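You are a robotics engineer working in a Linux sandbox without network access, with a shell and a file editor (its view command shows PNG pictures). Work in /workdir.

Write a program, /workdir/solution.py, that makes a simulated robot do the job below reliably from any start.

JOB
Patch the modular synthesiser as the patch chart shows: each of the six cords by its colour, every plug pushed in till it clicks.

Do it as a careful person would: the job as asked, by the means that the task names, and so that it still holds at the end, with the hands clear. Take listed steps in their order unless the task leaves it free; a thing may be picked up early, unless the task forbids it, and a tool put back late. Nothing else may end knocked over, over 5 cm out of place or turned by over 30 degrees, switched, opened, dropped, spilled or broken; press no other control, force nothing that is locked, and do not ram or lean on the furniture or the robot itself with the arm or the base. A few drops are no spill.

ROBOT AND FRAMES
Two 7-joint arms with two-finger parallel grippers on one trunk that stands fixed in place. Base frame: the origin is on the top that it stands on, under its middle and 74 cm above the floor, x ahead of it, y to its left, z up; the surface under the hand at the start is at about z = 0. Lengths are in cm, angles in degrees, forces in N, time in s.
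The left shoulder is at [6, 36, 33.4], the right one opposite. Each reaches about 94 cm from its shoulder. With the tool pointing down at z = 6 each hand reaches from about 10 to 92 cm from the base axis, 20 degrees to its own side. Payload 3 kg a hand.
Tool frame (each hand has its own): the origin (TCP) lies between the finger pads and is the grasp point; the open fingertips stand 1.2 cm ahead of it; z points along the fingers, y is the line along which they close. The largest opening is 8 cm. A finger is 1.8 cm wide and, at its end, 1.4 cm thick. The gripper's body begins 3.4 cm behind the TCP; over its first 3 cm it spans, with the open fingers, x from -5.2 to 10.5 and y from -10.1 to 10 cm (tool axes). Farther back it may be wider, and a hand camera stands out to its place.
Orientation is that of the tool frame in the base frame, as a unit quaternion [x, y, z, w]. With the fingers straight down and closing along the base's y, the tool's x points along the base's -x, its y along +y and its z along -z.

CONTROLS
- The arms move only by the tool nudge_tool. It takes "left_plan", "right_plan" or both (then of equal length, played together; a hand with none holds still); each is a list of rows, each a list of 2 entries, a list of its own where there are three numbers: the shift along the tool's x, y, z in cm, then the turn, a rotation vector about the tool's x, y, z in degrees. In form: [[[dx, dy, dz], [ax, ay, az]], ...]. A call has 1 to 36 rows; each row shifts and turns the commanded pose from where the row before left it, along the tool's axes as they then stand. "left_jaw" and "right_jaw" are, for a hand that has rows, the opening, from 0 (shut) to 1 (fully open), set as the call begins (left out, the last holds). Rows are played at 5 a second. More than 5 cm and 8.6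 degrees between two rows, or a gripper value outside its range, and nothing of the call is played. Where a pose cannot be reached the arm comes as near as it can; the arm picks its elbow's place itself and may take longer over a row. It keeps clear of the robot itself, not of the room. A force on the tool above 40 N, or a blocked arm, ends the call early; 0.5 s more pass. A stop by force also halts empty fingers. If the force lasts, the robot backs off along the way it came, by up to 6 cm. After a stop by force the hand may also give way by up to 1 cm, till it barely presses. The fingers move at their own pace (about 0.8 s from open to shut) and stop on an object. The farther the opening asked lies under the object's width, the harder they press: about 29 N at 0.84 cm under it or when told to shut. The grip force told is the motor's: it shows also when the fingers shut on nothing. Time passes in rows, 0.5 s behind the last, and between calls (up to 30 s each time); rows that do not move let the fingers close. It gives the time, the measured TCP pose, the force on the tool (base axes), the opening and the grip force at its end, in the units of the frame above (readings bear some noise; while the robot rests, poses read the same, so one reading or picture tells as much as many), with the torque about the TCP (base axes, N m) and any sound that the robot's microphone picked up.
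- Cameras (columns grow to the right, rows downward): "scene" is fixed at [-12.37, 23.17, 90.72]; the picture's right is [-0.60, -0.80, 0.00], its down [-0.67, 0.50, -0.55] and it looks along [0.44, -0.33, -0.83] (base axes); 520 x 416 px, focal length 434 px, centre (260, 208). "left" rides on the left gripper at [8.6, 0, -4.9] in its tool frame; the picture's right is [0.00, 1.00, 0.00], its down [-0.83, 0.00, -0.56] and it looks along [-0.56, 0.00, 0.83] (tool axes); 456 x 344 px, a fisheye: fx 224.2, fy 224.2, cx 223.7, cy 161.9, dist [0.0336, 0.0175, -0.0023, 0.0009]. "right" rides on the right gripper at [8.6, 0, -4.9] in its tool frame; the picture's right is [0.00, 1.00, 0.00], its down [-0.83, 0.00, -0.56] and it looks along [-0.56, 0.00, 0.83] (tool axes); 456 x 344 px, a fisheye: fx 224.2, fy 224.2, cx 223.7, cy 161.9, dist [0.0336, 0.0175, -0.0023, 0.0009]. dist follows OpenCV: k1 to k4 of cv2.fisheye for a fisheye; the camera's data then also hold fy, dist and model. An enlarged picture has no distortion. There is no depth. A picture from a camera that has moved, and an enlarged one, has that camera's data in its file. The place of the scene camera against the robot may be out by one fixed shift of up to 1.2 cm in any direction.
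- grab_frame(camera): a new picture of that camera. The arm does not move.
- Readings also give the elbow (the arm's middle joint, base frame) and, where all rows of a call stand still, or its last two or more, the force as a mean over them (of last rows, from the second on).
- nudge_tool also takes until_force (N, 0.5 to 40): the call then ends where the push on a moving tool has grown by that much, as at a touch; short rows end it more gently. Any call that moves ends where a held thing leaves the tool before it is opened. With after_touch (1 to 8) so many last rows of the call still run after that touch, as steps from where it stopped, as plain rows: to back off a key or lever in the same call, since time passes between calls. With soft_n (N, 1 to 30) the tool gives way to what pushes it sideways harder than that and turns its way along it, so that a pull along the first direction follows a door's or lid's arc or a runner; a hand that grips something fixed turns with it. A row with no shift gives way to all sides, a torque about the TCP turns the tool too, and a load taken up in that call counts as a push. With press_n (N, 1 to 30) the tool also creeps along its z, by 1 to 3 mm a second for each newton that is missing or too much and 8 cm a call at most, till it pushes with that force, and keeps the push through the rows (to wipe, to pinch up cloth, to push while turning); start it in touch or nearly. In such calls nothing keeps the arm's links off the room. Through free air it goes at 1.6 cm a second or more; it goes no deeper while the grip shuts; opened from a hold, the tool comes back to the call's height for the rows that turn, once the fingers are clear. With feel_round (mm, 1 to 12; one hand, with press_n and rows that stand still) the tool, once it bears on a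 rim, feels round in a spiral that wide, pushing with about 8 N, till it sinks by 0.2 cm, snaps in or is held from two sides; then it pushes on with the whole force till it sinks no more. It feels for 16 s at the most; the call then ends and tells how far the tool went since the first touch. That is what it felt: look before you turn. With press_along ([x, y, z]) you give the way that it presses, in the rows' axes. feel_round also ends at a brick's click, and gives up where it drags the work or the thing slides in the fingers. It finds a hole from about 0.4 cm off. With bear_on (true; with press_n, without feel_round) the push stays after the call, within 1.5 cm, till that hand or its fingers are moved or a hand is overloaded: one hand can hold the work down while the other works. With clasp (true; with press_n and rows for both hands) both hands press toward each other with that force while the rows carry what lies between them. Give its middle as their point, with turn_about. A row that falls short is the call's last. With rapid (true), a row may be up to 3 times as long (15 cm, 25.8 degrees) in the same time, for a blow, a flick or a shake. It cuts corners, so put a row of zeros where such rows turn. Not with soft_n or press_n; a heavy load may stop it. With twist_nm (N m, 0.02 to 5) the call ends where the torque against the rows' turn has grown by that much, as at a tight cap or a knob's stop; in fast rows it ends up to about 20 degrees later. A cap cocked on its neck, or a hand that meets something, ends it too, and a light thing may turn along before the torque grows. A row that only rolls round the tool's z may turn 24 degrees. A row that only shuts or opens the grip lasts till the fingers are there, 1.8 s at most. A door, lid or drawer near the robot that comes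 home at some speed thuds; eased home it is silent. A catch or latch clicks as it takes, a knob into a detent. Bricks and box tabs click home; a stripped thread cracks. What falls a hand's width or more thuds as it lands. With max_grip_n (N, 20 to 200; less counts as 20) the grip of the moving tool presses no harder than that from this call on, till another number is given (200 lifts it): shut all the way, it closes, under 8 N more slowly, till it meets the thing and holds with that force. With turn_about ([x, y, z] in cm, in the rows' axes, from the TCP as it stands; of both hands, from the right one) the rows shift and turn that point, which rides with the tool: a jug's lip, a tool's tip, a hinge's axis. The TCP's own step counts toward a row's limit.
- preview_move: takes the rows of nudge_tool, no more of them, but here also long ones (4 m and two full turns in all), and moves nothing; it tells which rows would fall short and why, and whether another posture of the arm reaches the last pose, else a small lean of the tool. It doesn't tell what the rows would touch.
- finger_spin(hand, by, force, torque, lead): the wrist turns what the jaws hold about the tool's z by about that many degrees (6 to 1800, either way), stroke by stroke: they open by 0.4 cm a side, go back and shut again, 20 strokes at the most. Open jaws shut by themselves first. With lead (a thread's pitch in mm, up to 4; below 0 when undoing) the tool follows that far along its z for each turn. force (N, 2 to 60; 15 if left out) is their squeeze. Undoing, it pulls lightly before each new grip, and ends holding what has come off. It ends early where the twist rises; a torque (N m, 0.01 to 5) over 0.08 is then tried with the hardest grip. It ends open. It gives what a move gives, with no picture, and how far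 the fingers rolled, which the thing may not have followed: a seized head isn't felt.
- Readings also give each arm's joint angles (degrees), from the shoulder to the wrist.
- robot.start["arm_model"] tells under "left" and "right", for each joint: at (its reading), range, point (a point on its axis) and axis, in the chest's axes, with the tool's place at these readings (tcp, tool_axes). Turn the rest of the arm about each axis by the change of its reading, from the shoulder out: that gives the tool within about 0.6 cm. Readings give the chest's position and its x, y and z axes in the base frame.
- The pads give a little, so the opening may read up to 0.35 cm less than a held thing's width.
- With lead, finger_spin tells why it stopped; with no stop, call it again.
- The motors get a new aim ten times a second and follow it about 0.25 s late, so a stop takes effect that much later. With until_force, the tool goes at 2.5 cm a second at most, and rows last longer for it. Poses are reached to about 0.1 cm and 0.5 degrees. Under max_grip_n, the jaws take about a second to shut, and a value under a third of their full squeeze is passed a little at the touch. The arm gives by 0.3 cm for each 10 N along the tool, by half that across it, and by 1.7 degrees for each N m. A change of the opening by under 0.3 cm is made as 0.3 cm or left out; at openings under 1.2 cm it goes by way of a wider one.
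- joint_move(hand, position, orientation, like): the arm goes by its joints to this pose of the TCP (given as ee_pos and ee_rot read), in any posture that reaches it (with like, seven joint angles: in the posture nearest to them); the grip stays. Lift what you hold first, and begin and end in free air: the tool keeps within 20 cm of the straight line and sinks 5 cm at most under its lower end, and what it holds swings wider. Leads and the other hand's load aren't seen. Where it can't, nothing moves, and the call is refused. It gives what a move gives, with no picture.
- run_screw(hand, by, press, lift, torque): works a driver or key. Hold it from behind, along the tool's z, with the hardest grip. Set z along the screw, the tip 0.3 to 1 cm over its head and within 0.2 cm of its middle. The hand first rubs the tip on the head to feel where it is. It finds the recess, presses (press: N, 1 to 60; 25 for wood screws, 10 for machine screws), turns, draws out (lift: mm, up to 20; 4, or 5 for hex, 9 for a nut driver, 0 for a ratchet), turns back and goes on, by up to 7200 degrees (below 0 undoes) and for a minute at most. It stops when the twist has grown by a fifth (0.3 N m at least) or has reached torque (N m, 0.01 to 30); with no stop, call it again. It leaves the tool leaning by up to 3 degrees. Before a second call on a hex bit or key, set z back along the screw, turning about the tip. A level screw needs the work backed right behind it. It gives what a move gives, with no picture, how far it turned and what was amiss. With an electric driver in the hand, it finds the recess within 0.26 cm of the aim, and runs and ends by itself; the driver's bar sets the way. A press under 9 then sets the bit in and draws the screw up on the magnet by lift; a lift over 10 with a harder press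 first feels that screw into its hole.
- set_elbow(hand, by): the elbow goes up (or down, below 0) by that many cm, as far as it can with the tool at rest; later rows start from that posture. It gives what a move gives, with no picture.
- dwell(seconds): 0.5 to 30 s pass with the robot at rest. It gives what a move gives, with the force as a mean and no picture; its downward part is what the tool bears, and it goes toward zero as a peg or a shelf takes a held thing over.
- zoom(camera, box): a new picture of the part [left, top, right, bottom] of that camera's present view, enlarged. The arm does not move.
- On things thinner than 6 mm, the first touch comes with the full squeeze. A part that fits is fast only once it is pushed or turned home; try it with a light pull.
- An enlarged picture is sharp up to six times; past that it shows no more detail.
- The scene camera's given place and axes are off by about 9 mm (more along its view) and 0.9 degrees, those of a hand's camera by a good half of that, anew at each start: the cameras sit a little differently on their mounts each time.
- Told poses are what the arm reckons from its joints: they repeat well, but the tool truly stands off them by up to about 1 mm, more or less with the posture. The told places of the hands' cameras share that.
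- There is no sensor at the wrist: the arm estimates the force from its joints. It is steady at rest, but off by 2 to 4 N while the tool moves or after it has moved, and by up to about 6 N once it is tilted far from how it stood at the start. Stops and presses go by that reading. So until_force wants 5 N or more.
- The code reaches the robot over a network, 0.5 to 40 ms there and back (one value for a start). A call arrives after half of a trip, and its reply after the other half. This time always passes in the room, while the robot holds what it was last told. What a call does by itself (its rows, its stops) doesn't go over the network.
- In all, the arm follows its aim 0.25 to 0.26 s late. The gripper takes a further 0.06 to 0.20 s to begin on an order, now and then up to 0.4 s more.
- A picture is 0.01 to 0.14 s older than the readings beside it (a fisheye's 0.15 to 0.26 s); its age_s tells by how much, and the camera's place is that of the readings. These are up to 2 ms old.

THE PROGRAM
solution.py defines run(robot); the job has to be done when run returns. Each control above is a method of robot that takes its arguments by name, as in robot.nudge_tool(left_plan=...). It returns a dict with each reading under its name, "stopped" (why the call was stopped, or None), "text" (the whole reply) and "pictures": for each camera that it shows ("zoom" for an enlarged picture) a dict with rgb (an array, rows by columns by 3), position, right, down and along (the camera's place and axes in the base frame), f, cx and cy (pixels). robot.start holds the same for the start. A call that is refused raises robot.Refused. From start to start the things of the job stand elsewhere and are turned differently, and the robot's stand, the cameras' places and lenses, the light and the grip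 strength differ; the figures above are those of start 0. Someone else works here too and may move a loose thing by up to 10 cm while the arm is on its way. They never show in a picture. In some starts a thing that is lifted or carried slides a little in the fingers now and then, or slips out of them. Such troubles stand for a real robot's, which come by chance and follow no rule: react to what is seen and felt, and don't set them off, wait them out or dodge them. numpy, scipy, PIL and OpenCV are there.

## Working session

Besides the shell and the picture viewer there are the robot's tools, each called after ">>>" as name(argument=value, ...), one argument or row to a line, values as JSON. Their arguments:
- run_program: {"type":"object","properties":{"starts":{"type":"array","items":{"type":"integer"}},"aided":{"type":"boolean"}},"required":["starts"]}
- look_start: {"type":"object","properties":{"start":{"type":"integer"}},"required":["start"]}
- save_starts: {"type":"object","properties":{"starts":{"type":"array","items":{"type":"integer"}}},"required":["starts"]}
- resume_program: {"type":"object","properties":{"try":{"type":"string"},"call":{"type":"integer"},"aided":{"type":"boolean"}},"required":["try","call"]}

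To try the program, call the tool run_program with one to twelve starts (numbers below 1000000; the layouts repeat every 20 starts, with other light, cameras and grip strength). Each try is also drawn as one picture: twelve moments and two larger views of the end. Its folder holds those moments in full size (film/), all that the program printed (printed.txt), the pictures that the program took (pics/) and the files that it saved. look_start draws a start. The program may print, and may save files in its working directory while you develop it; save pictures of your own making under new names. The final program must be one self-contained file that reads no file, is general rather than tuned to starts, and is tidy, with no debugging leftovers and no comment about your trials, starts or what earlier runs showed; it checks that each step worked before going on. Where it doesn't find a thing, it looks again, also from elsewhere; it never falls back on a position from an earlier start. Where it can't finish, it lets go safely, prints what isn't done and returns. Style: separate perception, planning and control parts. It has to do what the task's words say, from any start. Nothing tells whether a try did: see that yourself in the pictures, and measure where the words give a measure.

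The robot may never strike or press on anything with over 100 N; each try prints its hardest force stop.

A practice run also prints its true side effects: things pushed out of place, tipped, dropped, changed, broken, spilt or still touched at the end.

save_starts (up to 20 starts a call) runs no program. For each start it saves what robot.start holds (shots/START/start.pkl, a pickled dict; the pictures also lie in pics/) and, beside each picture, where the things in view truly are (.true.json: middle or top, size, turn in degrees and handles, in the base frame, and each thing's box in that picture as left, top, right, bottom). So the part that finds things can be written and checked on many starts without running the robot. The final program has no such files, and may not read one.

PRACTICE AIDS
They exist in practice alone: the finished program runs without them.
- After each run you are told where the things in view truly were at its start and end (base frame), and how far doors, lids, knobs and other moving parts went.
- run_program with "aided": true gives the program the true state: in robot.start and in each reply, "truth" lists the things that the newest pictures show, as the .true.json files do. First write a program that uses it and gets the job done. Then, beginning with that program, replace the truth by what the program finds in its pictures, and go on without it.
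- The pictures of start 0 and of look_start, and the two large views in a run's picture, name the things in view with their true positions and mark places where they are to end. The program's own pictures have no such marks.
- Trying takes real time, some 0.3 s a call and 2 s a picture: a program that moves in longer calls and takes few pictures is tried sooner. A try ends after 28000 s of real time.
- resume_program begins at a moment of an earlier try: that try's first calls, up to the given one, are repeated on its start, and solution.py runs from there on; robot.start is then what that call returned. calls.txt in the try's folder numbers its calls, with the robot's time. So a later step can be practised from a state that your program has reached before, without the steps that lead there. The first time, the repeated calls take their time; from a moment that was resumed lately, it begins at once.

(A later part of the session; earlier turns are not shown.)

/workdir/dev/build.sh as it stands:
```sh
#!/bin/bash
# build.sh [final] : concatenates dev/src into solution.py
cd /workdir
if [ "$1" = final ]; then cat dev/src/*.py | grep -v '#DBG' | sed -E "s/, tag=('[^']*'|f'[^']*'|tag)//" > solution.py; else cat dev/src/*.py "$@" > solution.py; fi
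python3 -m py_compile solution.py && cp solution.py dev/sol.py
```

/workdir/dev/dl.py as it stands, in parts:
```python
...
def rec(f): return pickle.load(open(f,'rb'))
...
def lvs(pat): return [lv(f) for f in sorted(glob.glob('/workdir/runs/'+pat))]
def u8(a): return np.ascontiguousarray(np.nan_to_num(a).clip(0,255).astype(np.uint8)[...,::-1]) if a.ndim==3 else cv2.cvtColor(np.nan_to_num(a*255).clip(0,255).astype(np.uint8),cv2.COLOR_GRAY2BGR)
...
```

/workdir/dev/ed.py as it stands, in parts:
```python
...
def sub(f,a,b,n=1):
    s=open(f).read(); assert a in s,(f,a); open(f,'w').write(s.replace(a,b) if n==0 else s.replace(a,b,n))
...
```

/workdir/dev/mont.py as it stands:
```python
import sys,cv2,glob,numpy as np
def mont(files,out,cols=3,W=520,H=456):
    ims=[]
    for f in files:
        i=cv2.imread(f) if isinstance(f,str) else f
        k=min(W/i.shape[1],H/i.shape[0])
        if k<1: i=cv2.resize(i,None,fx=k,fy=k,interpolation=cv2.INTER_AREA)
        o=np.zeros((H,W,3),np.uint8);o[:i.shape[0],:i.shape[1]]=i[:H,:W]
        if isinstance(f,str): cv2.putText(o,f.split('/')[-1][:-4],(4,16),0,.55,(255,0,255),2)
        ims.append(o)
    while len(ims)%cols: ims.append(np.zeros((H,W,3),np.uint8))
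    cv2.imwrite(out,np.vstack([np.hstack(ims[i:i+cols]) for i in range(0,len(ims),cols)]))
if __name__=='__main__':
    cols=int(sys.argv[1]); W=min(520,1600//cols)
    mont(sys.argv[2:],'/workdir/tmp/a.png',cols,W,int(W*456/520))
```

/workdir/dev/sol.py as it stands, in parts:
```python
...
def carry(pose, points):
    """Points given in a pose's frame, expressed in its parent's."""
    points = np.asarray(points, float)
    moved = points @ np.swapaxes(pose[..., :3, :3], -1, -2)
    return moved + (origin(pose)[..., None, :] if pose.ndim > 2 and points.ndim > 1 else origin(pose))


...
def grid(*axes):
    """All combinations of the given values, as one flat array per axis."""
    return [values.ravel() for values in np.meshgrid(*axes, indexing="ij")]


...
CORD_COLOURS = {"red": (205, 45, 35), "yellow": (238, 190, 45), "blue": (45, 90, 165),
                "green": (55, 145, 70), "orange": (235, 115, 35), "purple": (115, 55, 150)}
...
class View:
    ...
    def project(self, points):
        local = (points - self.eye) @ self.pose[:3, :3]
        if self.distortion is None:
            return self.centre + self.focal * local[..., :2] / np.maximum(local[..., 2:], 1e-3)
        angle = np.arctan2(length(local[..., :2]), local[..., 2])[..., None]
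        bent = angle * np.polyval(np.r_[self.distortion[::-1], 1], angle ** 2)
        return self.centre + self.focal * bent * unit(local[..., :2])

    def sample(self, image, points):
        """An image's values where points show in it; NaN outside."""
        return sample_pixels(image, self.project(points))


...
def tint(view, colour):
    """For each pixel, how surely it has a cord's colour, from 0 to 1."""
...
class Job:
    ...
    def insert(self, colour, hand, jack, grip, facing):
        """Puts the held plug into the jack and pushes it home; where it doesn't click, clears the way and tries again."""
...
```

```bash
cd /workdir; sed -n 1,268p dev/src/30_plan.py; cat dev/ed.py dev/dl.py
```

```text
# ======================================================================================
# Planning
# ======================================================================================


def hand_spheres(opening):
    """Spheres (x, y, z, radius) that cover the gripper, in the tool frame; the camera comes last."""
    fingers = [(0, side * (opening / 2 + out), z, radius) for side in (-1, 1)
               for out, z, radius in ((0.65, 0.25, 0.95), (1.0, -1.2, 1.1), (1.5, -2.6, 1.3))]
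    palm = [(0, y, -5.5, 2.4) for y in np.linspace(-8.4, 8.4, 7)] + [(0, y, -8.0, 3.4) for y in (-7, -3.5, 0, 3.5, 7)]
    flange = [(0, 0, z, 5.2) for z in (-13, -18, -23)]
    return np.array(fingers + palm + flange + [(-3.5, 0, -7.3, 2.6), (5.0, 0, -8.0, 1.8), (8.6, 0, -5.2, 2.5)])


HAND_SPHERES = len(hand_spheres(0))
GRIPPER, UPPER_ARM = np.arange(HAND_SPHERES), HAND_SPHERES + np.arange(3)
WRIST, HOUSING = HAND_SPHERES + np.arange(6, 9), HAND_SPHERES + np.arange(9, 11)
BELOW_ELBOW = np.r_[GRIPPER, HAND_SPHERES + np.arange(3, 9)]
PARKED = {"left": np.array([-15.0, -45, 0, 115, 0, 105, 0]), "right": np.array([15.0, -45, 0, 115, 0, 105, 0])}
SWIVELS = ((0, 0.0), (80, 1.0), (-80, 1.0))
FENCE_AHEAD, FENCE_ASIDE, FENCE_LEAST = 76.0, 64.0, 51.0
AIM_ABOVE = 12.0
LOOP_HEIGHT = 10.5


class Arm:
    """Kinematics and bulk of one arm."""

    def __init__(self, model, chest, rng):
        self.rest = np.array(model["at"])
        self.low, self.high = np.array(model["range"]).T
        self.points = np.array(model["point"]) + chest
        self.axes = unit(np.array(model["axis"], float))
        self.cross = np.array([np.cross(np.eye(3), axis) for axis in self.axes])
        self.tool = frame(np.array(model["tcp"]) + chest, model["tool_axes"][2], model["tool_axes"][0])
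        self.shoulder, upper, elbow, wrist = self.points[1:5]
        crook = wrist + self.axes[4] * ((elbow - wrist) @ self.axes[4])
        self.bulk = [(2, self.shoulder + t * (upper - self.shoulder), 8.5) for t in (0.1, 0.45, 0.8)]
        self.bulk += [(3, elbow, 9.0), (3, crook, 7.5)]
        self.bulk += [(4, crook + t * (wrist - crook), r) for t, r in ((0.25, 7), (0.5, 7.5), (0.75, 9), (1, 9))]
        self.bulk += [(0, self.shoulder + side * self.axes[1], 9.5) for side in (-11, 11)]
        self.stock = rng.uniform([-130, -65, -90, 30, -125, -10, -195], [130, 65, 90, 165, 125, 160, 105], (40000, 7))
        self.stock[:, [2, 4]] *= rng.uniform(0.2, 1, (len(self.stock), 1))
        self.index = cKDTree(self.features(self.forward(self.stock)[0]))

    @staticmethod
    def features(poses):
        return np.concatenate([origin(poses) / 18, poses[:, :3, 2], 0.6 * poses[:, :3, 0]], 1)

    def forward(self, joints):
        """Tool poses, and the motion of each link since the model's posture."""
        angles = np.radians(joints - self.rest)[..., None, None]
        steps = np.tile(np.eye(4), (len(joints), 7, 1, 1))
        steps[..., :3, :3] += np.sin(angles) * self.cross + (1 - np.cos(angles)) * (self.cross @ self.cross)
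        steps[..., :3, 3] = self.points - (steps[..., :3, :3] @ self.points[..., None])[..., 0]
        for k in range(1, 7):
            steps[:, k] = steps[:, k - 1] @ steps[:, k]
        return steps[:, 6] @ self.tool, steps

    def seeds(self, poses, count):
        """Stock postures whose tool stands near each pose."""
        return self.stock[self.index.query(self.features(poses), count)[1]]

    def solve(self, poses, joints, rounds, swivel=0.0):
        """Damped inverse kinematics that shuns the limits and tends to a swivel of the elbow; tells which poses are reached."""
        for left in range(rounds, -1, -1):
            tool, links = self.forward(joints)
            twist = np.radians(rotation_vector(poses[:, :3, :3] @ np.swapaxes(tool[:, :3, :3], 1, 2)))
            error = np.concatenate([(origin(poses) - origin(tool)) / 30, twist], 1)
            if not left:
                return joints, length(error) < 0.004
            axes = (links[..., :3, :3] @ self.axes[..., None])[..., 0]
            points = (links[..., :3, :3] @ self.points[..., None])[..., 0] + origin(links)
            across = np.concatenate([np.cross(axes, origin(tool)[:, None] - points) / 30, axes], 2)
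            jacobian = np.swapaxes(across, 1, 2)
            wish = np.maximum(self.low + 25 - joints, 0) - np.maximum(joints - self.high + 25, 0)
            wish[:, 2] += 0.1 * (swivel - joints[:, 2])
            wish = np.radians(wish)[..., None] * (left > 3)
            step = wish + across @ np.linalg.solve(jacobian @ across + 1e-3 * np.eye(6), error[..., None] - jacobian @ wish)
            step = np.degrees(step[..., 0])
            step /= np.maximum(1, np.abs(step).max(1, keepdims=True) / 25)
            joints = np.clip(joints + step, self.low, self.high)

    def margin(self, joints):
        return (np.minimum(joints - self.low, self.high - joints) * [1, 1, 1, 1.5, 1, 1, 1]).min(-1)

    def spheres(self, joints, opening):
        """Centres and radii of spheres round the gripper, the links from the shoulder out, and the shoulder's housing."""
        tool, links = self.forward(joints)
        hand = hand_spheres(opening)
        bulk = np.stack([carry(links[:, link], centre) for link, centre, _ in self.bulk], 1)
        return np.concatenate([carry(tool, hand[:, :3]), bulk], 1), np.r_[hand[:, 3], [r for *_, r in self.bulk]]


class World:
    """What the arms must not touch, as named boxes with rounded edges."""

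    def __init__(self, arms):
        self.boxes = {}
        self.put("table", shift(30, 0, -50), (200, 200, 50))
        self.put("post", shift(z=60), (0, 0, 60), 6.5)
        self.put("post clamp", shift(z=6), (2, 0, 3), 5.5)
        for hand, arm in arms.items():
            x, y, z = arm.shoulder
            self.put(f"{hand} foot", shift(x - 4, y), (4, 0, 6), 9)
            self.put(f"{hand} column", shift(x, y, z / 2), (0, 0, z / 2), 10)
        self.put("fence ahead", shift(x=FENCE_AHEAD + 50), (50, 200, 200))

    def put(self, name, pose, half, rounding=0.0):
        self.boxes[name] = (inverse(pose), np.array(half, float), rounding)

    def fence(self, left, right):
        """Keeps the arms between two upright planes."""
        self.put("fence left", shift(y=left + 50), (200, 50, 200))
        self.put("fence right", shift(y=right - 50), (200, 50, 200))

    def drop(self, prefix):
        self.boxes = {name: box for name, box in self.boxes.items() if not name.startswith(prefix)}

    def distance(self, points, without=()):
        """Signed distance from each point to the nearest box whose name starts with none of `without`."""
        flat = np.ascontiguousarray(points.reshape(-1, 3).T)
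        nearest = np.full(flat.shape[1], np.inf)
        for name, (back, half, rounding) in self.boxes.items():
            if not name.startswith(tuple(without)):
                over = np.abs(back[:3, :3] @ flat + back[:3, 3:]) - half[:, None]
                outside = np.sqrt((np.maximum(over, 0) ** 2).sum(0))
                nearest = np.minimum(nearest, outside + np.minimum(over.max(0), 0) - rounding)
        return nearest.reshape(points.shape[:-1])


def sphere_gaps(first, second):
    """Gaps between all pairs of two batches of spheres."""
    (a, a_radii), (b, b_radii) = first, second
    squares = (a ** 2).sum(-1)[:, :, None] + (b ** 2).sum(-1)[:, None] - 2 * a @ np.swapaxes(b, 1, 2)
    return np.sqrt(np.maximum(squares, 0)) - a_radii[:, None] - b_radii


class Chain:
    """Poses that a hand passes on straight lines, the arm's postures there, and how awkward they are."""

    def __init__(self, hand, poses, joints, costs, choice=None):
        self.choice = int(np.argmin(costs)) if choice is None else choice
        self.hand, self.cost = hand, costs[self.choice]
        self.poses, self.joints = np.stack(np.broadcast_arrays(*poses))[:, self.choice], joints[:, self.choice]


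class Motion:
    """Finds postures and collision-free ways for one arm at a time."""

    def __init__(self, start):
        self.rng = np.random.default_rng(0)
        chest = np.array(start["chest position"])
        self.arms = {hand: Arm(start["arm_model"][hand], chest, self.rng) for hand in HANDS}
        self.world = World(self.arms)
        self.shunned = {hand: [] for hand in HANDS}

    def gaps(self, hand, joints, opening, other=None, without=()):
        """For each posture, the arm's gaps to the world, to itself and to the other arm (`other` tells how both stand);
        then, less strictly kept, from the wrist to the shoulder and from the hand down to where cords may loop."""
        centres, radii = self.arms[hand].spheres(joints, opening)
        gripper, wrist, upper_arm, housing = ((centres[:, part], radii[part]) for part in (GRIPPER, WRIST, UPPER_ARM, HOUSING))
        gaps = [self.world.distance(centres[:, BELOW_ELBOW], without) - radii[BELOW_ELBOW],
                self.world.distance(centres[:, UPPER_ARM], (hand,)) - radii[UPPER_ARM],
                sphere_gaps(gripper, upper_arm),
                np.full(len(joints), 99.0) if other is None else
                sphere_gaps((centres, radii), self.arms[OTHER[hand]].spheres(other[OTHER[hand]][None], 8)) - 1.5,
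                sphere_gaps(wrist, housing) + 4,
                centres[:, GRIPPER, 2] - radii[GRIPPER] - LOOP_HEIGHT]
        return np.stack([gap.reshape(len(joints), -1).min(1) for gap in gaps], 1)

    def clearance(self, hand, joints, opening, other):
        return self.gaps(hand, joints, opening, other)[:, :4].min(1)

    def fits(self, poses, opening, without=(), slack=0.0):
        """Whether there is room for the gripper at the poses."""
        spheres = hand_spheres(opening)
        return (self.world.distance(carry(poses, spheres[:, :3]), without) > spheres[:, 3] - slack).all(-1)

    def stage(self, hand, poses, opening, now=None, other=None, without=(), tries=3, swivel=0.0, wrist=None):
        """Postures for chains of poses, poses[step][choice], that follow one another on straight lines.

        Returns joints[step][choice] and a cost for each choice, infinite where it can't be done.
        `wrist` is an angle of the last joint from which it is not to turn so far that it winds up a cord.
        """
        arm, poses = self.arms[hand], np.stack(np.broadcast_arrays(*poses))
        steps, count = poses.shape[:2]
        best, costs = np.zeros((steps, count, 7)), np.full(count, np.inf)
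        free = np.flatnonzero(self.fits(poses, opening, without).all(0))
        if not len(free):
            return best, costs
        joints = arm.seeds(poses[0, free], tries + 1)
        if now is not None:
            joints[:, -1] = now
        choice, joints = np.repeat(free, tries + 1), joints.reshape(-1, 7)
        chain, cost = np.zeros((0, len(choice), 7)), np.zeros(len(choice))
        for step in range(steps):
            before = joints
            joints, reached = arm.solve(poses[step, choice], before, 12 if step else 24, swivel)
            gaps = self.gaps(hand, joints, opening, other, without)
            margin, gap = arm.margin(joints), gaps[:, :4].min(1)
            cost += (squared(22 - margin, 8) + squared(abs(joints[:, 2]), 70)) / steps
            cost += np.maximum(1.5 - gap, 0) / steps + squared(3 - gaps[:, 4], 2.5)
            cost += sum(1.5 * (length(joints - posture) < 30) for posture in self.shunned[hand])
            if step:
                reached &= np.abs(joints - before)[:, :6].max(1) < 60
            else:
                cost += 0 if now is None else length(joints - now) / 150
                cost += 0 if wrist is None else squared(abs(joints[:, 6] - wrist) - 110, 45)
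            good = reached & (margin > 7) & (gap > 0)
            chain = np.concatenate([chain, joints[None]])[:, good]
            choice, joints, cost = choice[good], joints[good], cost[good]
            if not len(choice):
                return best, costs
        for k in np.argsort(-cost):
            best[:, choice[k]], costs[choice[k]] = chain[:, k], cost[k]
        return best, costs

    def best(self, hand, poses, price, opening, now=None, without=(), wrist=None):
        """The cheapest of several chains, with the other arm parked; the elbow swings out only where that helps."""
        chains = []
        for swivel, cost in SWIVELS:
            joints, costs = self.stage(hand, poses, opening, now, PARKED, without, swivel=swivel, wrist=wrist)
            chains.append(Chain(hand, poses, joints, costs + price + cost))
            if chains[0].cost < np.min(price) + 3:
                break
        return min(chains, key=lambda chain: chain.cost)

    def route(self, hand, start, goal, opening, other, rule=None):
        """Postures to pass through by joint moves, or None; `rule` tells for tool poses whether the load allows them."""
        arm = self.arms[hand]
        ends = np.array([start, goal])
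        tools = arm.forward(ends)[0]
        room = self.gaps(hand, ends, opening, other) - 0.3

        def allowed(joints):
            wanted = np.minimum(2.5, (room + length(joints[:, None] - ends)[..., None] / 25).min(1))
            good = (self.gaps(hand, joints, opening, other) > wanted).all(1)
            return good if rule is None else good & rule(arm.forward(joints)[0])

        def passable(a, b):
            share = np.linspace(0, 1, int(np.abs(b - a).max() / 2.5) + 4)[:, None]
            joints = a + share * (b - a)
            path = origin(arm.forward(joints)[0])
            straight = length(path - path[0] - share * (path[-1] - path[0])).max() < 17
            return straight and path[:, 2].min() > min(path[0, 2], path[-1, 2]) - 3.5 and allowed(joints[1:-1]).all()

        if passable(start, goal):
            return [goal]
        share = self.rng.uniform(0, 1, (500, 1))
        share[:160] = share[:160].round()
        between = start + share * (goal - start)
        places = arm.forward(between)[0]
        places[:, :3, 3] = origin(tools[0]) + share * (origin(tools[1]) - origin(tools[0]))
        places[:, :3, 3] += (self.rng.normal(0, 10, (500, 3)) + [0, 0, 8]) * self.rng.uniform(0.2, 1.6, (500, 1))
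        vias, reached = arm.solve(places, between, 12)
        vias = np.concatenate([vias[reached], between + self.rng.normal(0, 20, between.shape)])
        vias = vias[arm.margin(vias) > 7]
        nodes = np.concatenate([ends, vias[allowed(vias)][:260]]) if len(vias) else ends
        weights = length(nodes[:, None] - nodes) + 40
        checked = set()
        for _ in range(900):
            distances, previous = dijkstra(weights, indices=0, return_predecessors=True)
            if np.isinf(distances[1]):
                break
            path = [1]
B,S,P,C,T=['/workdir/dev/src/'+x for x in ('10_base.py','20_see.py','30_plan.py','40_ctrl.py','50_task.py')]
def sub(f,a,b,n=1):
    s=open(f).read(); assert a in s,(f,a); open(f,'w').write(s.replace(a,b) if n==0 else s.replace(a,b,n))
def cut(f,a,b,new):
    "replace from marker a up to (not including) marker b"
    s=open(f).read(); i=s.index(a); j=s.index(b,i+1) if b else len(s); open(f,'w').write(s[:i]+new+s[j:])
import sys;sys.path.insert(0,'/workdir/dev')
from sol import *
import sol,glob
from mont import mont
sol.log=print
def rec(f): return pickle.load(open(f,'rb'))
def lv(f):
    r=rec(f); v=View(r['picture'],r['pose']); v.rec=r; v.name=f.split('/')[-2][4:]+'/'+f.split('/')[-1][:-4]; return v
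def lvs(pat): return [lv(f) for f in sorted(glob.glob('/workdir/runs/'+pat))]
def u8(a): return np.ascontiguousarray(np.nan_to_num(a).clip(0,255).astype(np.uint8)[...,::-1]) if a.ndim==3 else cv2.cvtColor(np.nan_to_num(a*255).clip(0,255).astype(np.uint8),cv2.COLOR_GRAY2BGR)
def out(ims,cols,W=None):
    W=W or min(max(i.shape[1] for i in ims),1600//cols); H=max(int(i.shape[0]*min(1,W/i.shape[1])) for i in ims); mont(ims,'/workdir/tmp/a.png',cols,W,H)
def things(v):
    t=v.rec['truth']; return (t['things'] if isinstance(t,dict) else t) or []
def draw_fit(crop=None):
    (placed,pose),traces,good=fit_plug.last; k=0; ims=[]
    for v,(P,F,N,W) in zip(placed,traces):
        o=u8(v.rgb.astype(float)); px=v.project(carry(pose,P)); tip=v.project(carry(pose,[[0,0,1.2],[0,0,0]]))
        z=1
        if crop: 
            c=v.project(carry(pose,[0,0,-1.])); h=crop*v.focal[0]/length(origin(pose)-v.eye); z=200/h
            o=cv2.warpAffine(o,np.array([[z,0,200-z*c[0]],[0,z,200-z*c[1]]]),(400,400),flags=cv2.INTER_CUBIC); px,F,tip=[(a-c)*z+200 for a in (px,F,tip)]
        for a,b in zip(px,F):
            cv2.circle(o,tuple((a*8).astype(int)),10,(255,255,255),-1,cv2.LINE_AA,3); cv2.circle(o,tuple((b*8).astype(int)),8,(0,255,0) if good[k] else (255,0,255),-1,cv2.LINE_AA,3); k+=1
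        cv2.circle(o,tuple((tip[0]*8).astype(int)),16,(0,0,255),-1,cv2.LINE_AA,3)
        ims.append(o)
    return ims
```

```bash
cd /workdir; sed -n 256,416p dev/src/20_see.py; grep -n "^def \|^class " dev/mock.py; sed -n 1,80p dev/t2.py
```

```text
def colour_cast(view, points):
    """How the camera tints things, judged by the wood at the given points of the table."""
    seen = chroma(view.sample(view.rgb, points)).reshape(-1, 2) - chroma(WOOD)
    seen = seen[length(seen) < 0.3]
    return np.median(seen, 0) if len(seen) > 50 else np.zeros(2)


def stretch_distance(points, ends):
    """How far points lie from the line between two ends."""
    first, last = np.array(ends, np.float32)
    share = np.clip((points - first) @ (last - first) / length(last - first) ** 2, 0, 1)
    return length(points - first - share[..., None] * (last - first))


def tint(view, colour):
    """For each pixel, how surely it has a cord's colour, from 0 to 1."""
    rgb = cv2.GaussianBlur(view.rgb, (0, 0), 0.8)
    seen = chroma(rgb) - view.cast
    others = [paint for name, paint in CORD_PAINTS.items() if name != colour] + [BACKGROUND]
    rival = np.min([stretch_distance(seen, paint) for paint in others], 0)
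    return np.clip(0.5 + 6 * (rival - stretch_distance(seen, CORD_PAINTS[colour])), 0, 1) * (rgb.max(2) > 22)


def plug_template():
    """Points round a lying plug (plug frame) and how much each should have the plug's colour."""
    parts = [(np.linspace(-2.6, -0.2, 7), (-0.42, 0, 0.42), 1.0), ((-3.1, -3.5, -3.9, -4.4), (0,), 0.3),
             (np.linspace(-2.6, -0.2, 5), (-0.95, 0.95), -0.5), ((0.35, 0.7, 1.1), (-0.4, 0, 0.4), -0.6),
             ((-3.3, -3.8), (-0.62, 0.62), -0.2)]
    points, weights = [], []
    for zs, ys, weight in parts:
        z, y = grid(zs, ys)
        points.append(np.stack([0 * z, y, z], 1))
        weights.append(np.full(len(z), weight / len(z)))
    return np.concatenate(points), np.concatenate(weights)


def find_plugs(view, image, points):
    """Poses of up to two plugs lying at raster points, best first; `image` is the view's tint for their colour."""
    ring = 0.35 * np.array([(0, 0, 0), (1, 0, 0), (-1, 0, 0), (0, 1, 0), (0, -1, 0)])
    points = points[view.sample(image, points[:, None] + ring).mean(1) > 0.65]
    points = points[::len(points) // 1500 + 1]
    if not len(points):
        return at(points)
    template, weights = plug_template()
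    lying = turn("z", np.arange(0, 360, 7.5)) @ LYING @ shift(z=BARREL_LENGTH / 2)
    scores = np.nan_to_num(view.sample(image, points[:, None, None] + carry(lying, template))) @ weights
    plugs = []
    while scores.max() > 0.8 and len(plugs) < 2:
        place, way = np.unravel_index(scores.argmax(), scores.shape)
        plugs.append(at(points[place]) @ lying[way])
        log('   plug', origin(plugs[-1]), heading(plugs[-1][:3, 2]).round(), scores.max().round(2))  #DBG
        local = carry(inverse(plugs[-1]), points)
        scores[(abs(local[:, 1]) < 1.0) & (abs(local[:, 2] + 2) < 3.2)] = 0
    return np.reshape(plugs, (-1, 4, 4))


def find_cord(view, image, points):
    """Poses along a thin cord lying at raster points, each with its z axis along the cord."""
    points = points[view.sample(image, points) > 0.55]
    if len(points) < 30:
        return np.zeros((0, 4, 4))
    tree, poses = cKDTree(points), []
    for point in points[np.unique(np.floor(points[:, :2] / 1.5), axis=0, return_index=True)[1]]:
        near = points[tree.query_ball_point(point, 1.6)]
        spreads, axes = np.linalg.eigh(np.cov(near[:, :2].T)) if len(near) > 8 else (np.zeros(2), None)
        if spreads[1] > 0.55 and spreads[0] < 0.06:
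            poses.append(frame(near.mean(0), np.r_[axes[:, 1], 0], UP))
    return np.reshape(poses, (-1, 4, 4))


def find_marks(view, image, points, width):
    """The raster points that lie amid a patch of the colour of at least that width."""
    points = points[view.sample(image, points) > 0.55]
    ring = carry(turn("z", np.arange(0, 360, 45)), (width / 2, 0, 0))
    return at(points[(view.sample(image, points[:, None] + ring) > 0.5).all(1)])


# Poses of what shows of a cord: its plugs, straight pieces, all points on it, and the points on its barrels and pins.
Seen = namedtuple("Seen", "plugs pieces marks blobs")
UNSEEN = Seen(*np.zeros((4, 0, 4, 4)))


def look_for_cord(view, colour, points):
    """What a view shows of a cord at raster points that lie as high as a plug's axis."""
    image, low = tint(view, colour), points - (BARREL_RADIUS - CORD_RADIUS) * UP
    plugs = find_plugs(view, image, points)
    pins = (plugs[:, None] @ shift(z=np.array([0.3, 0.7, 1.1]))).reshape(-1, 4, 4)
    return Seen(plugs, find_cord(view, image, low), find_marks(view, image, low, 0.12),
                np.concatenate([find_marks(view, image, points, 0.6), pins]))


def cord_under_fingers(view, tool, opening):
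    """Whether a cord shows where the open fingers are to come down."""
    x, y, side = grid(np.linspace(-0.9, 0.9, 7), opening / 2 + np.linspace(-0.25, 1.25, 8), (-1, 1))
    points = carry(tool, np.stack([x, side * y, 0 * x + 1.1], 1))
    return any((view.sample(tint(view, colour), points) > 0.6).mean() > 0.04 for colour in CORD_COLOURS)


def inspect_jack(view, panel, jack, colour):
    """How much of the place over a jack has a plug's colour, and whether the jack's hole and bare nut show."""
    barrel = np.stack(grid((-0.3, 0.3), (-0.3, 0.3), np.linspace(0.4, 3, 7)), 1)
    nut = carry(turn("z", np.arange(0, 360, 30)), (0.42, 0, 0))
    cover, nut_cover = (np.nan_to_num(view.sample(tint(view, colour), carry(panel, JACKS[jack] + points))).mean()
                        for points in (barrel, nut))
    inspect_jack.last = nut_cover  #DBG
    return cover, nut_cover < 0.4 and np.isfinite(find_holes(view, panel, JACKS[jack][None], 0.25)).all()


def plug_outline(plug, eye):
    """Points on the outline of a plug's barrel and sleeve as seen from an eye, and the outward direction at each."""
    x, y, z = carry(inverse(plug), eye)
    facing, half = np.arctan2(y, x), np.arccos(min(BARREL_RADIUS / np.hypot(x, y), 1))
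    hidden = max(z + BARREL_LENGTH, 0) / np.hypot(x, y) * BARREL_RADIUS
    depths = np.r_[np.linspace(0.1, BARREL_LENGTH - 0.12, 16), BARREL_LENGTH + np.linspace(0.15, SLEEVE_LENGTH - 0.1, 6)]
    depths = depths[(depths < BARREL_LENGTH) | (depths > BARREL_LENGTH + max(hidden, 0.5 * abs(z) / np.hypot(x, y)))]
    angle, depth = grid(facing + half * np.array([-1, 1]), depths)
    along = np.tile(UP, (len(angle), 1))
    for end, face_shows in ((0.0, z > 0), (BARREL_LENGTH, z < -BARREL_LENGTH)):
        arc = np.linspace(-1.25, 1.25, 14) if end == 0 else np.r_[np.linspace(-1.3, -0.7, 6), np.linspace(0.7, 1.3, 6)]
        rim = facing + np.pi * face_shows + arc
        angle, depth = np.r_[angle, rim], np.r_[depth, np.full(len(rim), end)]
        along = np.r_[along, np.stack([-np.sin(rim), np.cos(rim), 0 * rim], 1)]
    radius = np.where(depth > BARREL_LENGTH, np.interp(depth - BARREL_LENGTH, (0, SLEEVE_LENGTH), SLEEVE_RADII), BARREL_RADIUS)
    points = np.stack([radius * np.cos(angle), radius * np.sin(angle), -depth], 1)
    outward = unit(np.cross(along, points - (x, y, z)))
    return points, outward * np.sign((outward * (points + UP * BARREL_LENGTH / 2)).sum(1))[:, None]


def behind_fingers(points, eye, opening):
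    """Whether the fingers touch or hide points, all in the tool frame."""
    ray = points[:, None] + unit(eye - points)[:, None] * np.linspace(0, 4, 21)[:, None]
    return ((abs(ray[..., 0]) < 1.05) & (ray[..., 2] < 1.3) & (abs(ray[..., 1]) > opening / 2 - 0.06)).any(1)


def visible_outline(view, plug, opening):
    points, outward = plug_outline(plug, view.eye)
    keep = slice(None) if opening is None else ~behind_fingers(carry(plug, points), view.eye, opening)
    return points[keep], outward[keep]


def search_plug(views, colour, near):
    """The best pose for a plug near one that lies flat, though it may lean on its pin: a list of one, or none."""
    images = [cv2.GaussianBlur(tint(view, colour), (0, 0), 2.5) for view in views]
    offsets = np.stack(grid(np.arange(-2.4, 2.5, 0.3), np.arange(-2.4, 2.5, 0.3), (0, 0.4)), 1)
    best, found = 0.6, []
    for way, pitch in zip(*grid(np.arange(-48, 49, 12), np.arange(0, 61, 12))):
        height = max(BARREL_RADIUS, PIN_RADIUS + PIN_LENGTH * np.sin(np.radians(pitch)))
        plug = at(origin(near) * [0, 0, -1] + height * UP) @ near @ turn("x", way) @ turn("y", -pitch)
        scores = -0.02 * length(offsets) - pitch / 1500
        for view, image in zip(views, images):
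            points, outward = plug_outline(plug, view.eye)
            inside, outside = (view.sample(image, carry(plug, points + step * outward) + offsets[:, None]) for step in (-0.25, 0.3))
            scores = scores + np.nan_to_num(inside - outside).mean(1) / len(views)
        if scores.max() > best:
            best, found = scores.max(), [at(offsets[scores.argmax()]) @ plug]
    search_plug.last = best  #DBG
    return found


3:class Refused(Exception): pass
4:class Mock:
import sys;sys.path.insert(0,'/workdir/dev')
import os,sol,mock,time,json,glob,pickle,numpy as np,traceback
from sol import *
VERB=int(sys.argv[1])
def lg(*a):
    s=' '.join(map(str,a))
    if VERB>1 and not s.startswith('   shot') or VERB==1 and not s.startswith(('   t=','   shot','  p','  h','  o','  aim','  known','  RES','   holes')): print(s)
    if s.startswith('   NOWAY') and os.environ.get('STOP'): print(s); pickle.dump((job.world.boxes,a,n),open('/workdir/tmp/noway.pkl','wb')); sys.exit()
sol.log=lg
L=pickle.load(open('/workdir/dev/layouts.pkl','rb'))
def truth(n):
    P={c:[] for c in CORD_COLOURS}; panel=L[n][0]
    for f in glob.glob(f'/workdir/shots/{n}/pics/*.true.json'):
        t=json.load(open(f)); T=t['things'] if isinstance(t,dict) else t
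        for x in T:
            if x['name'].endswith('patch plug'):
                c=x['name'].split()[0]; p=np.array(x['centre']); a=np.radians(x['yaw']+90); d=np.array([np.cos(a),np.sin(a),0])
                if d@(origin(panel)-p)*0+d[1]*(origin(panel)[1]-p[1])<0: d=-d
                q=frame(p+1.4*d,d,UP)
                if all(length(origin(q)-origin(o))>1 for o in P[c]): P[c].append(q)
    return P
PATCH={'red':['KEYS PITCH','OSCILLATOR PITCH'],'yellow':['KEYS GATE','ENVELOPE GATE'],'blue':['OSCILLATOR TRIANGLE','FILTER INPUT'],'green':['WOBBLE SINE','FILTER SWEEP'],'orange':['FILTER OUT','AMPLIFIER INPUT'],'purple':['ENVELOPE OUT','AMPLIFIER LEVEL']}
for n in map(int,sys.argv[2:]):
    panel,chart=L[n]; P=truth(n); R=mock.Mock(sol,n); cur={}
    for c,(x,y) in dict(red=(-18,27),yellow=(-5,28),blue=(9,29),green=(-16,-27),orange=(-6,-28),purple=(7,-27)).items():
        if not P[c]: P[c]=[frame(carry(panel,(x+d,y,-4.4)),(0,-np.sign(y),0),UP) for d in (-2,2)]
    sol.find_panel=lambda v:panel; sol.find_chart=lambda v:chart; sol.calibrate=lambda v,p:(np.eye(4),p)
    sol.refine_chart=lambda v,c:(c,1); sol.read_chart=lambda v,c:PATCH; sol.tint=lambda v,c:c
    sol.find_plugs=lambda v,c,pts:[p for p in P[c] if len(pts) and length(pts-origin(p)).min()<1.5]
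    sol.fit_plug=lambda v,c,p,*a,**k:(p,1.); sol.refine_panel=lambda v,p,j,t:(p,True)
    sol.cord_under_fingers=lambda *a:False; sol.pickle=type('x',(),dict(dump=staticmethod(lambda *a:0)))
    def U(p): # U-shaped cord behind a pair of plugs
        a=p[0]; b=p[1] if len(p)>1 else a@shift(y=4*(1 if (a@shift(y=4))[0,3]<a[0,3] else -1))
        C=[lifted(q@shift(z=-z),.2) for q in (a,b) for z in np.arange(6,17,1.5)]
        return C+[lifted(between(a,b,.5)@shift(z=-18.5)@turn('x',90),.2)]
    C={c:U(P[c]) for c in P}
    sol.find_cord=lambda v,c,pts:[p for p in C[c] if len(pts) and length(pts-origin(p)).min()<1]
    def lfc(v,c,pts):
        A=lambda l:np.reshape(l,(-1,4,4)); pl=sol.find_plugs(v,c,pts); pc=sol.find_cord(v,c,pts)
        bl=[p@shift(y=y,z=-z) for p in pl for z in np.arange(.3,2.5,.3) for y in (-.3,.3)]
        return Seen(A(pl),A(pc),A(bl+[p@shift(z=z) for p in pc for z in (-.5,0,.5)]),A(bl))
    sol.look_for_cord=lfc; sol.inspect_jack=lambda *a:(1,False)
    job=Job(R); costs=[]
    job.report=lambda w,m:(last.__setitem__(0,f'{w}: {m}'),VERB and print('MISHAP',w,m))
    def pk(colour,grasp,chain):
        R.held=dict(cord=.3,sleeve=.6,barrel=1.08)[grasp.part]; return Job.pick(job,colour,grasp,chain)
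    rng=np.random.default_rng(n); SC=float(os.environ.get('SC',0))
    def ho(colour,plan,grip):
        costs.append(f'{plan.pick.hand[0]}{plan.pick.cost:.0f}/{plan.insertion.cost:.0f}/{plan.cost:.0f}'); R.held=1.08
        if plan.landing is None: P[colour][:]=[]
        return Job.hand_over(job,colour,plan,grip)
    def ld(colour,plan,scene,idle):
        C[colour]=[]; R.held=1.08; bias=np.r_[rng.normal(0,SC,2),0]
        def low(chain):
            Job.lower(job,chain); P[colour][:]=[at(bias+origin(chain.poses[0])-origin(plan.offer.poses[0]))@plan.landing@turn('x',rng.normal(0,7*SC))]
            if chain is not plan.offer: costs.append('R')
        def le(*a):
            r=Job.loose_end(job,*a)
            if r is None: costs.append('blind')
            return r if r is None else np.reshape(r,(-1,4,4))
        job.lower=low; job.loose_end=le
        try: Job.land(job,colour,plan,scene,idle)
        finally: del job.lower
    job.land=ld; sol.search_plug=lambda *a:[]; sol.search_plug.last=0
    def lay(colour,st,anchor):
        hand,grasp=job.held
        costs.append(f"({hand[0]}{grasp.part[0]}{np.degrees(np.arcsin(abs(grasp.hold[2,1])))/30:.0f}:{st.cost:.0f})")
        Job.lay(job,colour,st,anchor); R.held=1.08
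        a,b=origin(st.poses[0]),origin(st.poses[-1]); q=st.poses[-1]@squared_up(inverse(grasp.hold))
        P[colour][:]=[frame(np.r_[a[:2],.6],(a-b)*[1,1,0],UP) if grasp.part=='cord' else q]; C[colour]=[]
    def rec(colour): costs.append('['+''.join(w[0] for w in last[0].split()[3:])+']'); last[0]=''; Job.recover(job,colour)
    def unp(colour): costs.append('UNPLUG'); Job.unplug(job,colour)
    def sp(hand,plug):
        R.held=.62 if rng.random()>.03 else 1.08; r=Job.stands_proud(job,hand,plug); R.held=1.08
        if r: costs.append('PROUD')
        return r
    def fh(hand,seat):
        if rng.random()<float(os.environ.get('KEEL',0)):
            job.rig.go(hand,shift(z=1)@seat); raise Mishap('the plug keels over')
        Job.find_hole(job,hand,seat)
```

```bash
cd /workdir; cat > tmp/e1.py <<'E'
import sys; sys.path.insert(0,'/workdir/dev')
from ed import *
sub(S,'''def inspect_jack(view''','''def hooked_finger(view, tool, opening, colour):
    """The side of the tool's y axis, -1 or 1, on which a cord hangs over the back of a finger's pad; 0 if on neither."""
    side, x, out = grid((-1, 1), np.linspace(-0.7, 0.7, 6), np.linspace(0.1, 0.6, 5))
    points = carry(tool, np.stack([x, side * (opening / 2 + out), 0 * x - 0.65], 1))
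    shares = np.nan_to_num(view.sample(tint(view, colour), points)).reshape(2, -1).mean(1)
    hooked_finger.last = shares  #DBG
    return (-1, 1)[shares.argmax()] if shares.max() > 0.2 else 0


def inspect_jack(view''')
E
python3 tmp/e1.py; dev/build.sh; cat > dev/t37.py <<'E'
from dl import *
ims=[]
for v in lvs('028_start126/*own_left.pkl')+lvs('029_start126/*_left.pkl'):
    v.cast=v.rec['cast']; tool=v.rec['tools']['left']; w=v.rec['widths']['left']
    r=[]
    for c in CORD_COLOURS: hooked_finger(v,tool,w,c); r.append(hooked_finger.last.round(2).tolist())
    print(v.name,w,r)
    side, x, out_ = grid((-1, 1), np.linspace(-0.7, 0.7, 6), np.linspace(0.1, 0.6, 5))
    P=v.project(carry(tool, np.stack([x, side * (w / 2 + out_), 0 * x - 0.65], 1)))
    a=u8(v.rgb.astype(float))
    if v.distortion is not None:
        a=cv2.resize(a,None,fx=3,fy=3,interpolation=cv2.INTER_CUBIC); P=(P+.5)*3-.5
        for p in P: cv2.circle(a,tuple(p.round().astype(int)),1,(255,0,255),-1)
        ims.append(a[650:1032,250:1100])
out(ims[:3]+ims[-1:],2)
E
cd dev; python3 t37.py
```

```text
start126/v001_own_left 2.48 [[0.0, 0.0], [0.0, 0.0], [0.0, 0.0], [0.0, 0.3700000047683716], [0.0, 0.0], [0.0, 0.0]]
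start126/v005_own_left 7.95 [[0.0, 0.0], [0.0, 0.0], [0.0, 0.0], [0.0, 0.23999999463558197], [0.0, 0.0], [0.0, 0.0]]
start126/v007_own_left 8.0 [[0.0, 0.0], [0.0, 0.0], [0.0, 0.0], [0.0, 0.30000001192092896], [0.0, 0.0], [0.0, 0.0]]
start126/v001_before_left 0.18 [[0.0, 0.0], [0.0, 0.0], [0.0, 0.0], [0.0, 0.0], [0.0, 0.0], [0.0, 0.0]]
start126/v002_before_left 0.18 [[0.0, 0.0], [0.0, 0.0], [0.0, 0.0], [0.0, 0.0], [0.0, 0.0], [0.0, 0.0]]
start126/v003_down_left 0.18 [[0.0, 0.0], [0.0, 0.0], [0.0, 0.0], [0.0, 0.0], [0.0, 0.0], [0.0, 0.0]]
start126/v004_down_left 0.18 [[0.0, 0.0], [0.0, 0.0], [0.0, 0.0], [0.0, 0.0], [0.0, 0.0], [0.0, 0.0]]
start126/v005_open_left 2.48 [[0.0, 0.0], [0.0, 0.0], [0.0, 0.0], [0.0, 0.0], [0.0, 0.0], [0.0, 0.0]]
start126/v006_open_left 2.48 [[0.0, 0.0], [0.0, 0.0], [0.0, 0.0], [0.0, 0.0], [0.0, 0.0], [0.0, 0.0]]
start126/v007_up2_left 2.48 [[0.0, 0.0], [0.0, 0.0], [0.0, 0.0], [0.0, 0.0], [0.0, 0.0], [0.0, 0.0]]
start126/v008_up2_left 2.48 [[0.0, 0.0], [0.0, 0.0], [0.0, 0.0], [0.0, 0.0], [0.0, 0.0], [0.0, 0.0]]
start126/v009_up6_left 2.48 [[0.0, 0.0], [0.0, 0.0], [0.0, 0.0], [0.0, 0.0], [0.0, 0.0], [0.0, 0.0]]
start126/v010_up6_left 2.48 [[0.0, 0.0], [0.0, 0.0], [0.0, 0.0], [0.0, 0.0], [0.0, 0.0], [0.0, 0.0]]
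```

View /workdir/tmp/a.png

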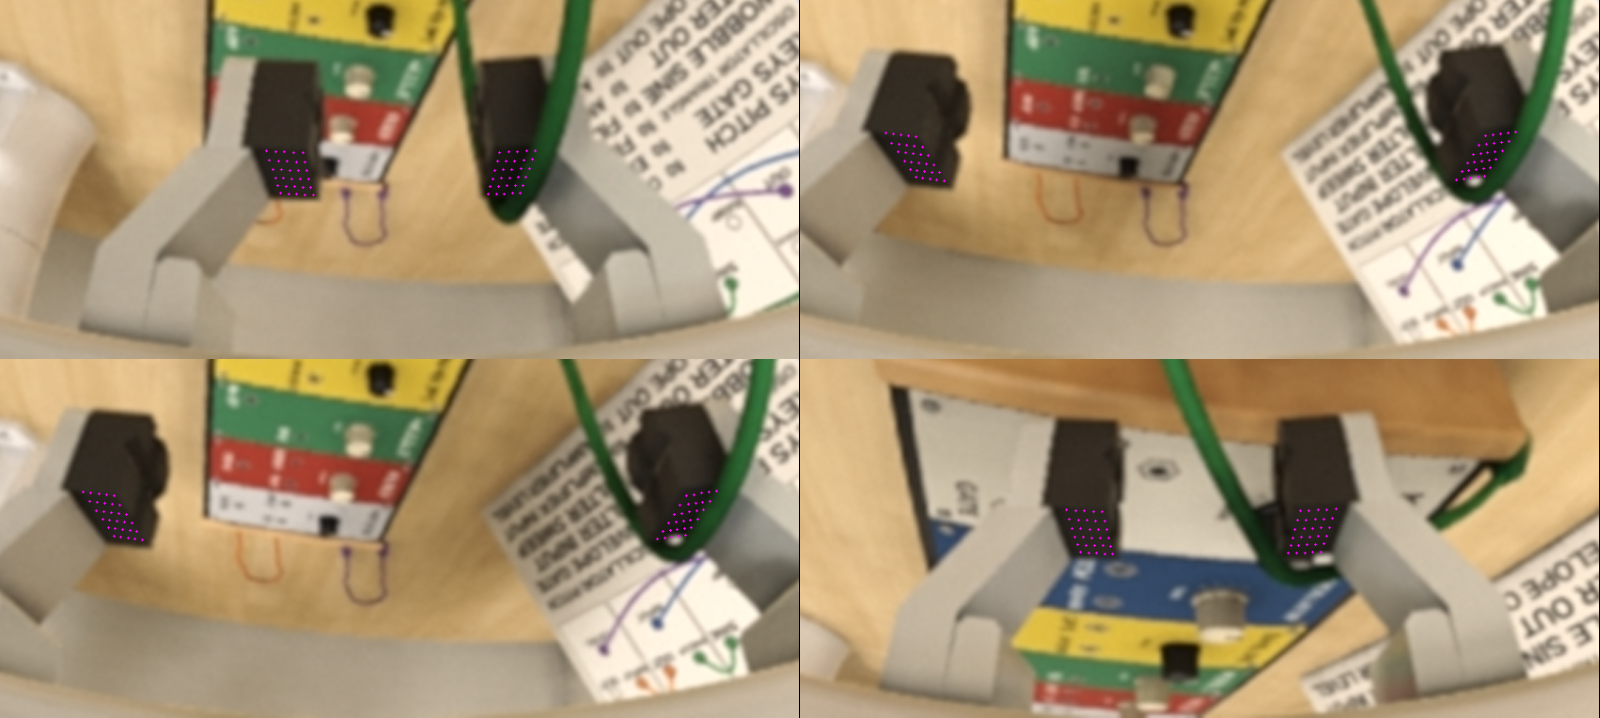

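```bash
cd /workdir; cat > tmp/e1.py <<'E'
import sys; sys.path.insert(0,'/workdir/dev')
from ed import *
sub(S,'''grid((-1, 1), np.linspace(-0.7, 0.7, 6), np.linspace(0.1, 0.6, 5))''','''grid((-1, 1), np.linspace(-0.2, 1.3, 6), np.linspace(0.2, 1.0, 6))''')
sub(S,'if shares.max() > 0.2 else 0','if shares.max() > 0.15 else 0')
E
python3 tmp/e1.py; dev/build.sh; sed -i 's/np.linspace(-0.7, 0.7, 6), np.linspace(0.1, 0.6, 5)/np.linspace(-0.2, 1.3, 6), np.linspace(0.2, 1.0, 6)/' dev/t37.py
cat >> dev/t37.py <<'E'
vals=[]
for f in sorted(glob.glob('/workdir/runs/02[67]_*/v*_pick_*.pkl'))[::2]+sorted(glob.glob('/workdir/runs/02[67]_*/v*_survey_*.pkl')):
    v=lv(f); h=f[:-4].split('_')[-1]; v.cast=v.rec['cast']; tool=v.rec['tools'][h]; w=v.rec['widths'][h]
    if 'survey' in f: continue
    inside=np.isfinite(v.sample(v.rgb,carry(tool,[(0,s*(w/2+1),-.65) for s in (-1,1)]))).all()
    if not inside: continue
    r=[]
    for c in CORD_COLOURS: hooked_finger(v,tool,w,c); r.append(hooked_finger.last.max())
    vals.append((max(r),list(CORD_COLOURS)[np.argmax(r)],v.name,w))
vals.sort(reverse=True); print(len(vals)); [print(x) for x in vals[:8]]
E
cd dev; python3 t37.py | cut -c1-130 | grep -v "_before\|_down\|_open"
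```

```text
start126/v001_own_left 2.48 [[0.0, 0.0], [0.0, 0.0], [0.0, 0.0], [0.0, 0.5], [0.0, 0.0], [0.0, 0.0]]
start126/v005_own_left 7.95 [[0.0, 0.0], [0.0, 0.0], [0.0, 0.0], [0.0, 0.5899999737739563], [0.0, 0.0], [0.0, 0.0]]
start126/v007_own_left 8.0 [[0.0, 0.0], [0.0, 0.0], [0.0, 0.0], [0.0, 0.6000000238418579], [0.0, 0.0], [0.0, 0.0]]
start126/v007_up2_left 2.48 [[0.0, 0.0], [0.0, 0.0], [0.0, 0.0], [0.0, 0.0], [0.0, 0.0], [0.0, 0.0]]
start126/v008_up2_left 2.48 [[0.0, 0.0], [0.0, 0.0], [0.0, 0.0], [0.0, 0.0], [0.0, 0.0], [0.0, 0.0]]
start126/v009_up6_left 2.48 [[0.0, 0.0], [0.0, 0.0], [0.0, 0.0], [0.0, 0.0], [0.0, 0.0], [0.0, 0.0]]
start126/v010_up6_left 2.48 [[0.0, 0.0], [0.0, 0.0], [0.0, 0.0], [0.0, 0.0], [0.0, 0.0], [0.0, 0.0]]
204
(np.float32(0.6072422), 'purple', 'start108/v199_pick_right', 4.16)
(np.float32(0.25), 'purple', 'start108/v178_pick_right', 4.16)
(np.float32(0.1243342), 'orange', 'start122/v140_pick_right', 2.48)
(np.float32(0.0), 'red', 'start127/v041_pick_left', 3.46)
(np.float32(0.0), 'red', 'start127/v035_pick_left', 3.43)
(np.float32(0.0), 'red', 'start127/v021_pick_right', 2.44)
(np.float32(0.0), 'red', 'start127/v018_pick_left', 2.54)
(np.float32(0.0), 'red', 'start126/v021_pick_left', 2.48)
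```

View /workdir/tmp/a.png

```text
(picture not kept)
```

```bash
cd /workdir/dev; cat > t38.py <<'E'
from dl import *
ims=[]
for p in sys.argv[1:]:
    for v in lvs(p):
        a=u8(v.rgb.astype(float)); cv2.putText(a,v.name,(4,26),0,.8,(255,0,255),2); ims.append(a)
out(ims,min(4,len(ims)))
E
python3 t38.py '026_start108/v17[6-8]*' '026_start108/v18[1-2]*' '026_start108/v19[89]*' '027_start122/v140*'; cd ..; grep -n "v17[0-9]_\|RESTAGE purple\|UNPLUG" runs/026_start108/log.txt | head -20
```

```text
1096:RESTAGE purple 1548.7
1262:RESTAGE purple 1809.7
1277:RESTAGE purple 1829.2
1295:RESTAGE purple 1850.7
1312:RESTAGE purple 1870.3
1330:RESTAGE purple 1890.9
1345:RESTAGE purple 1910.3
1370:   shot v170_spot_right
1378:RESTAGE purple 1949.6
1381:   shot v171_pick_right
1388:   shot v172_spot_right
1394:RESTAGE purple 1975.7
1397:   shot v173_pick_right
1404:   shot v174_spot_right
1412:RESTAGE purple 1995.7
1415:   shot v175_pick_right
1421:   shot v176_spot_right
1428:RESTAGE purple 2020.9
1431:   shot v177_pick_right
1433:   shot v178_pick_right
```

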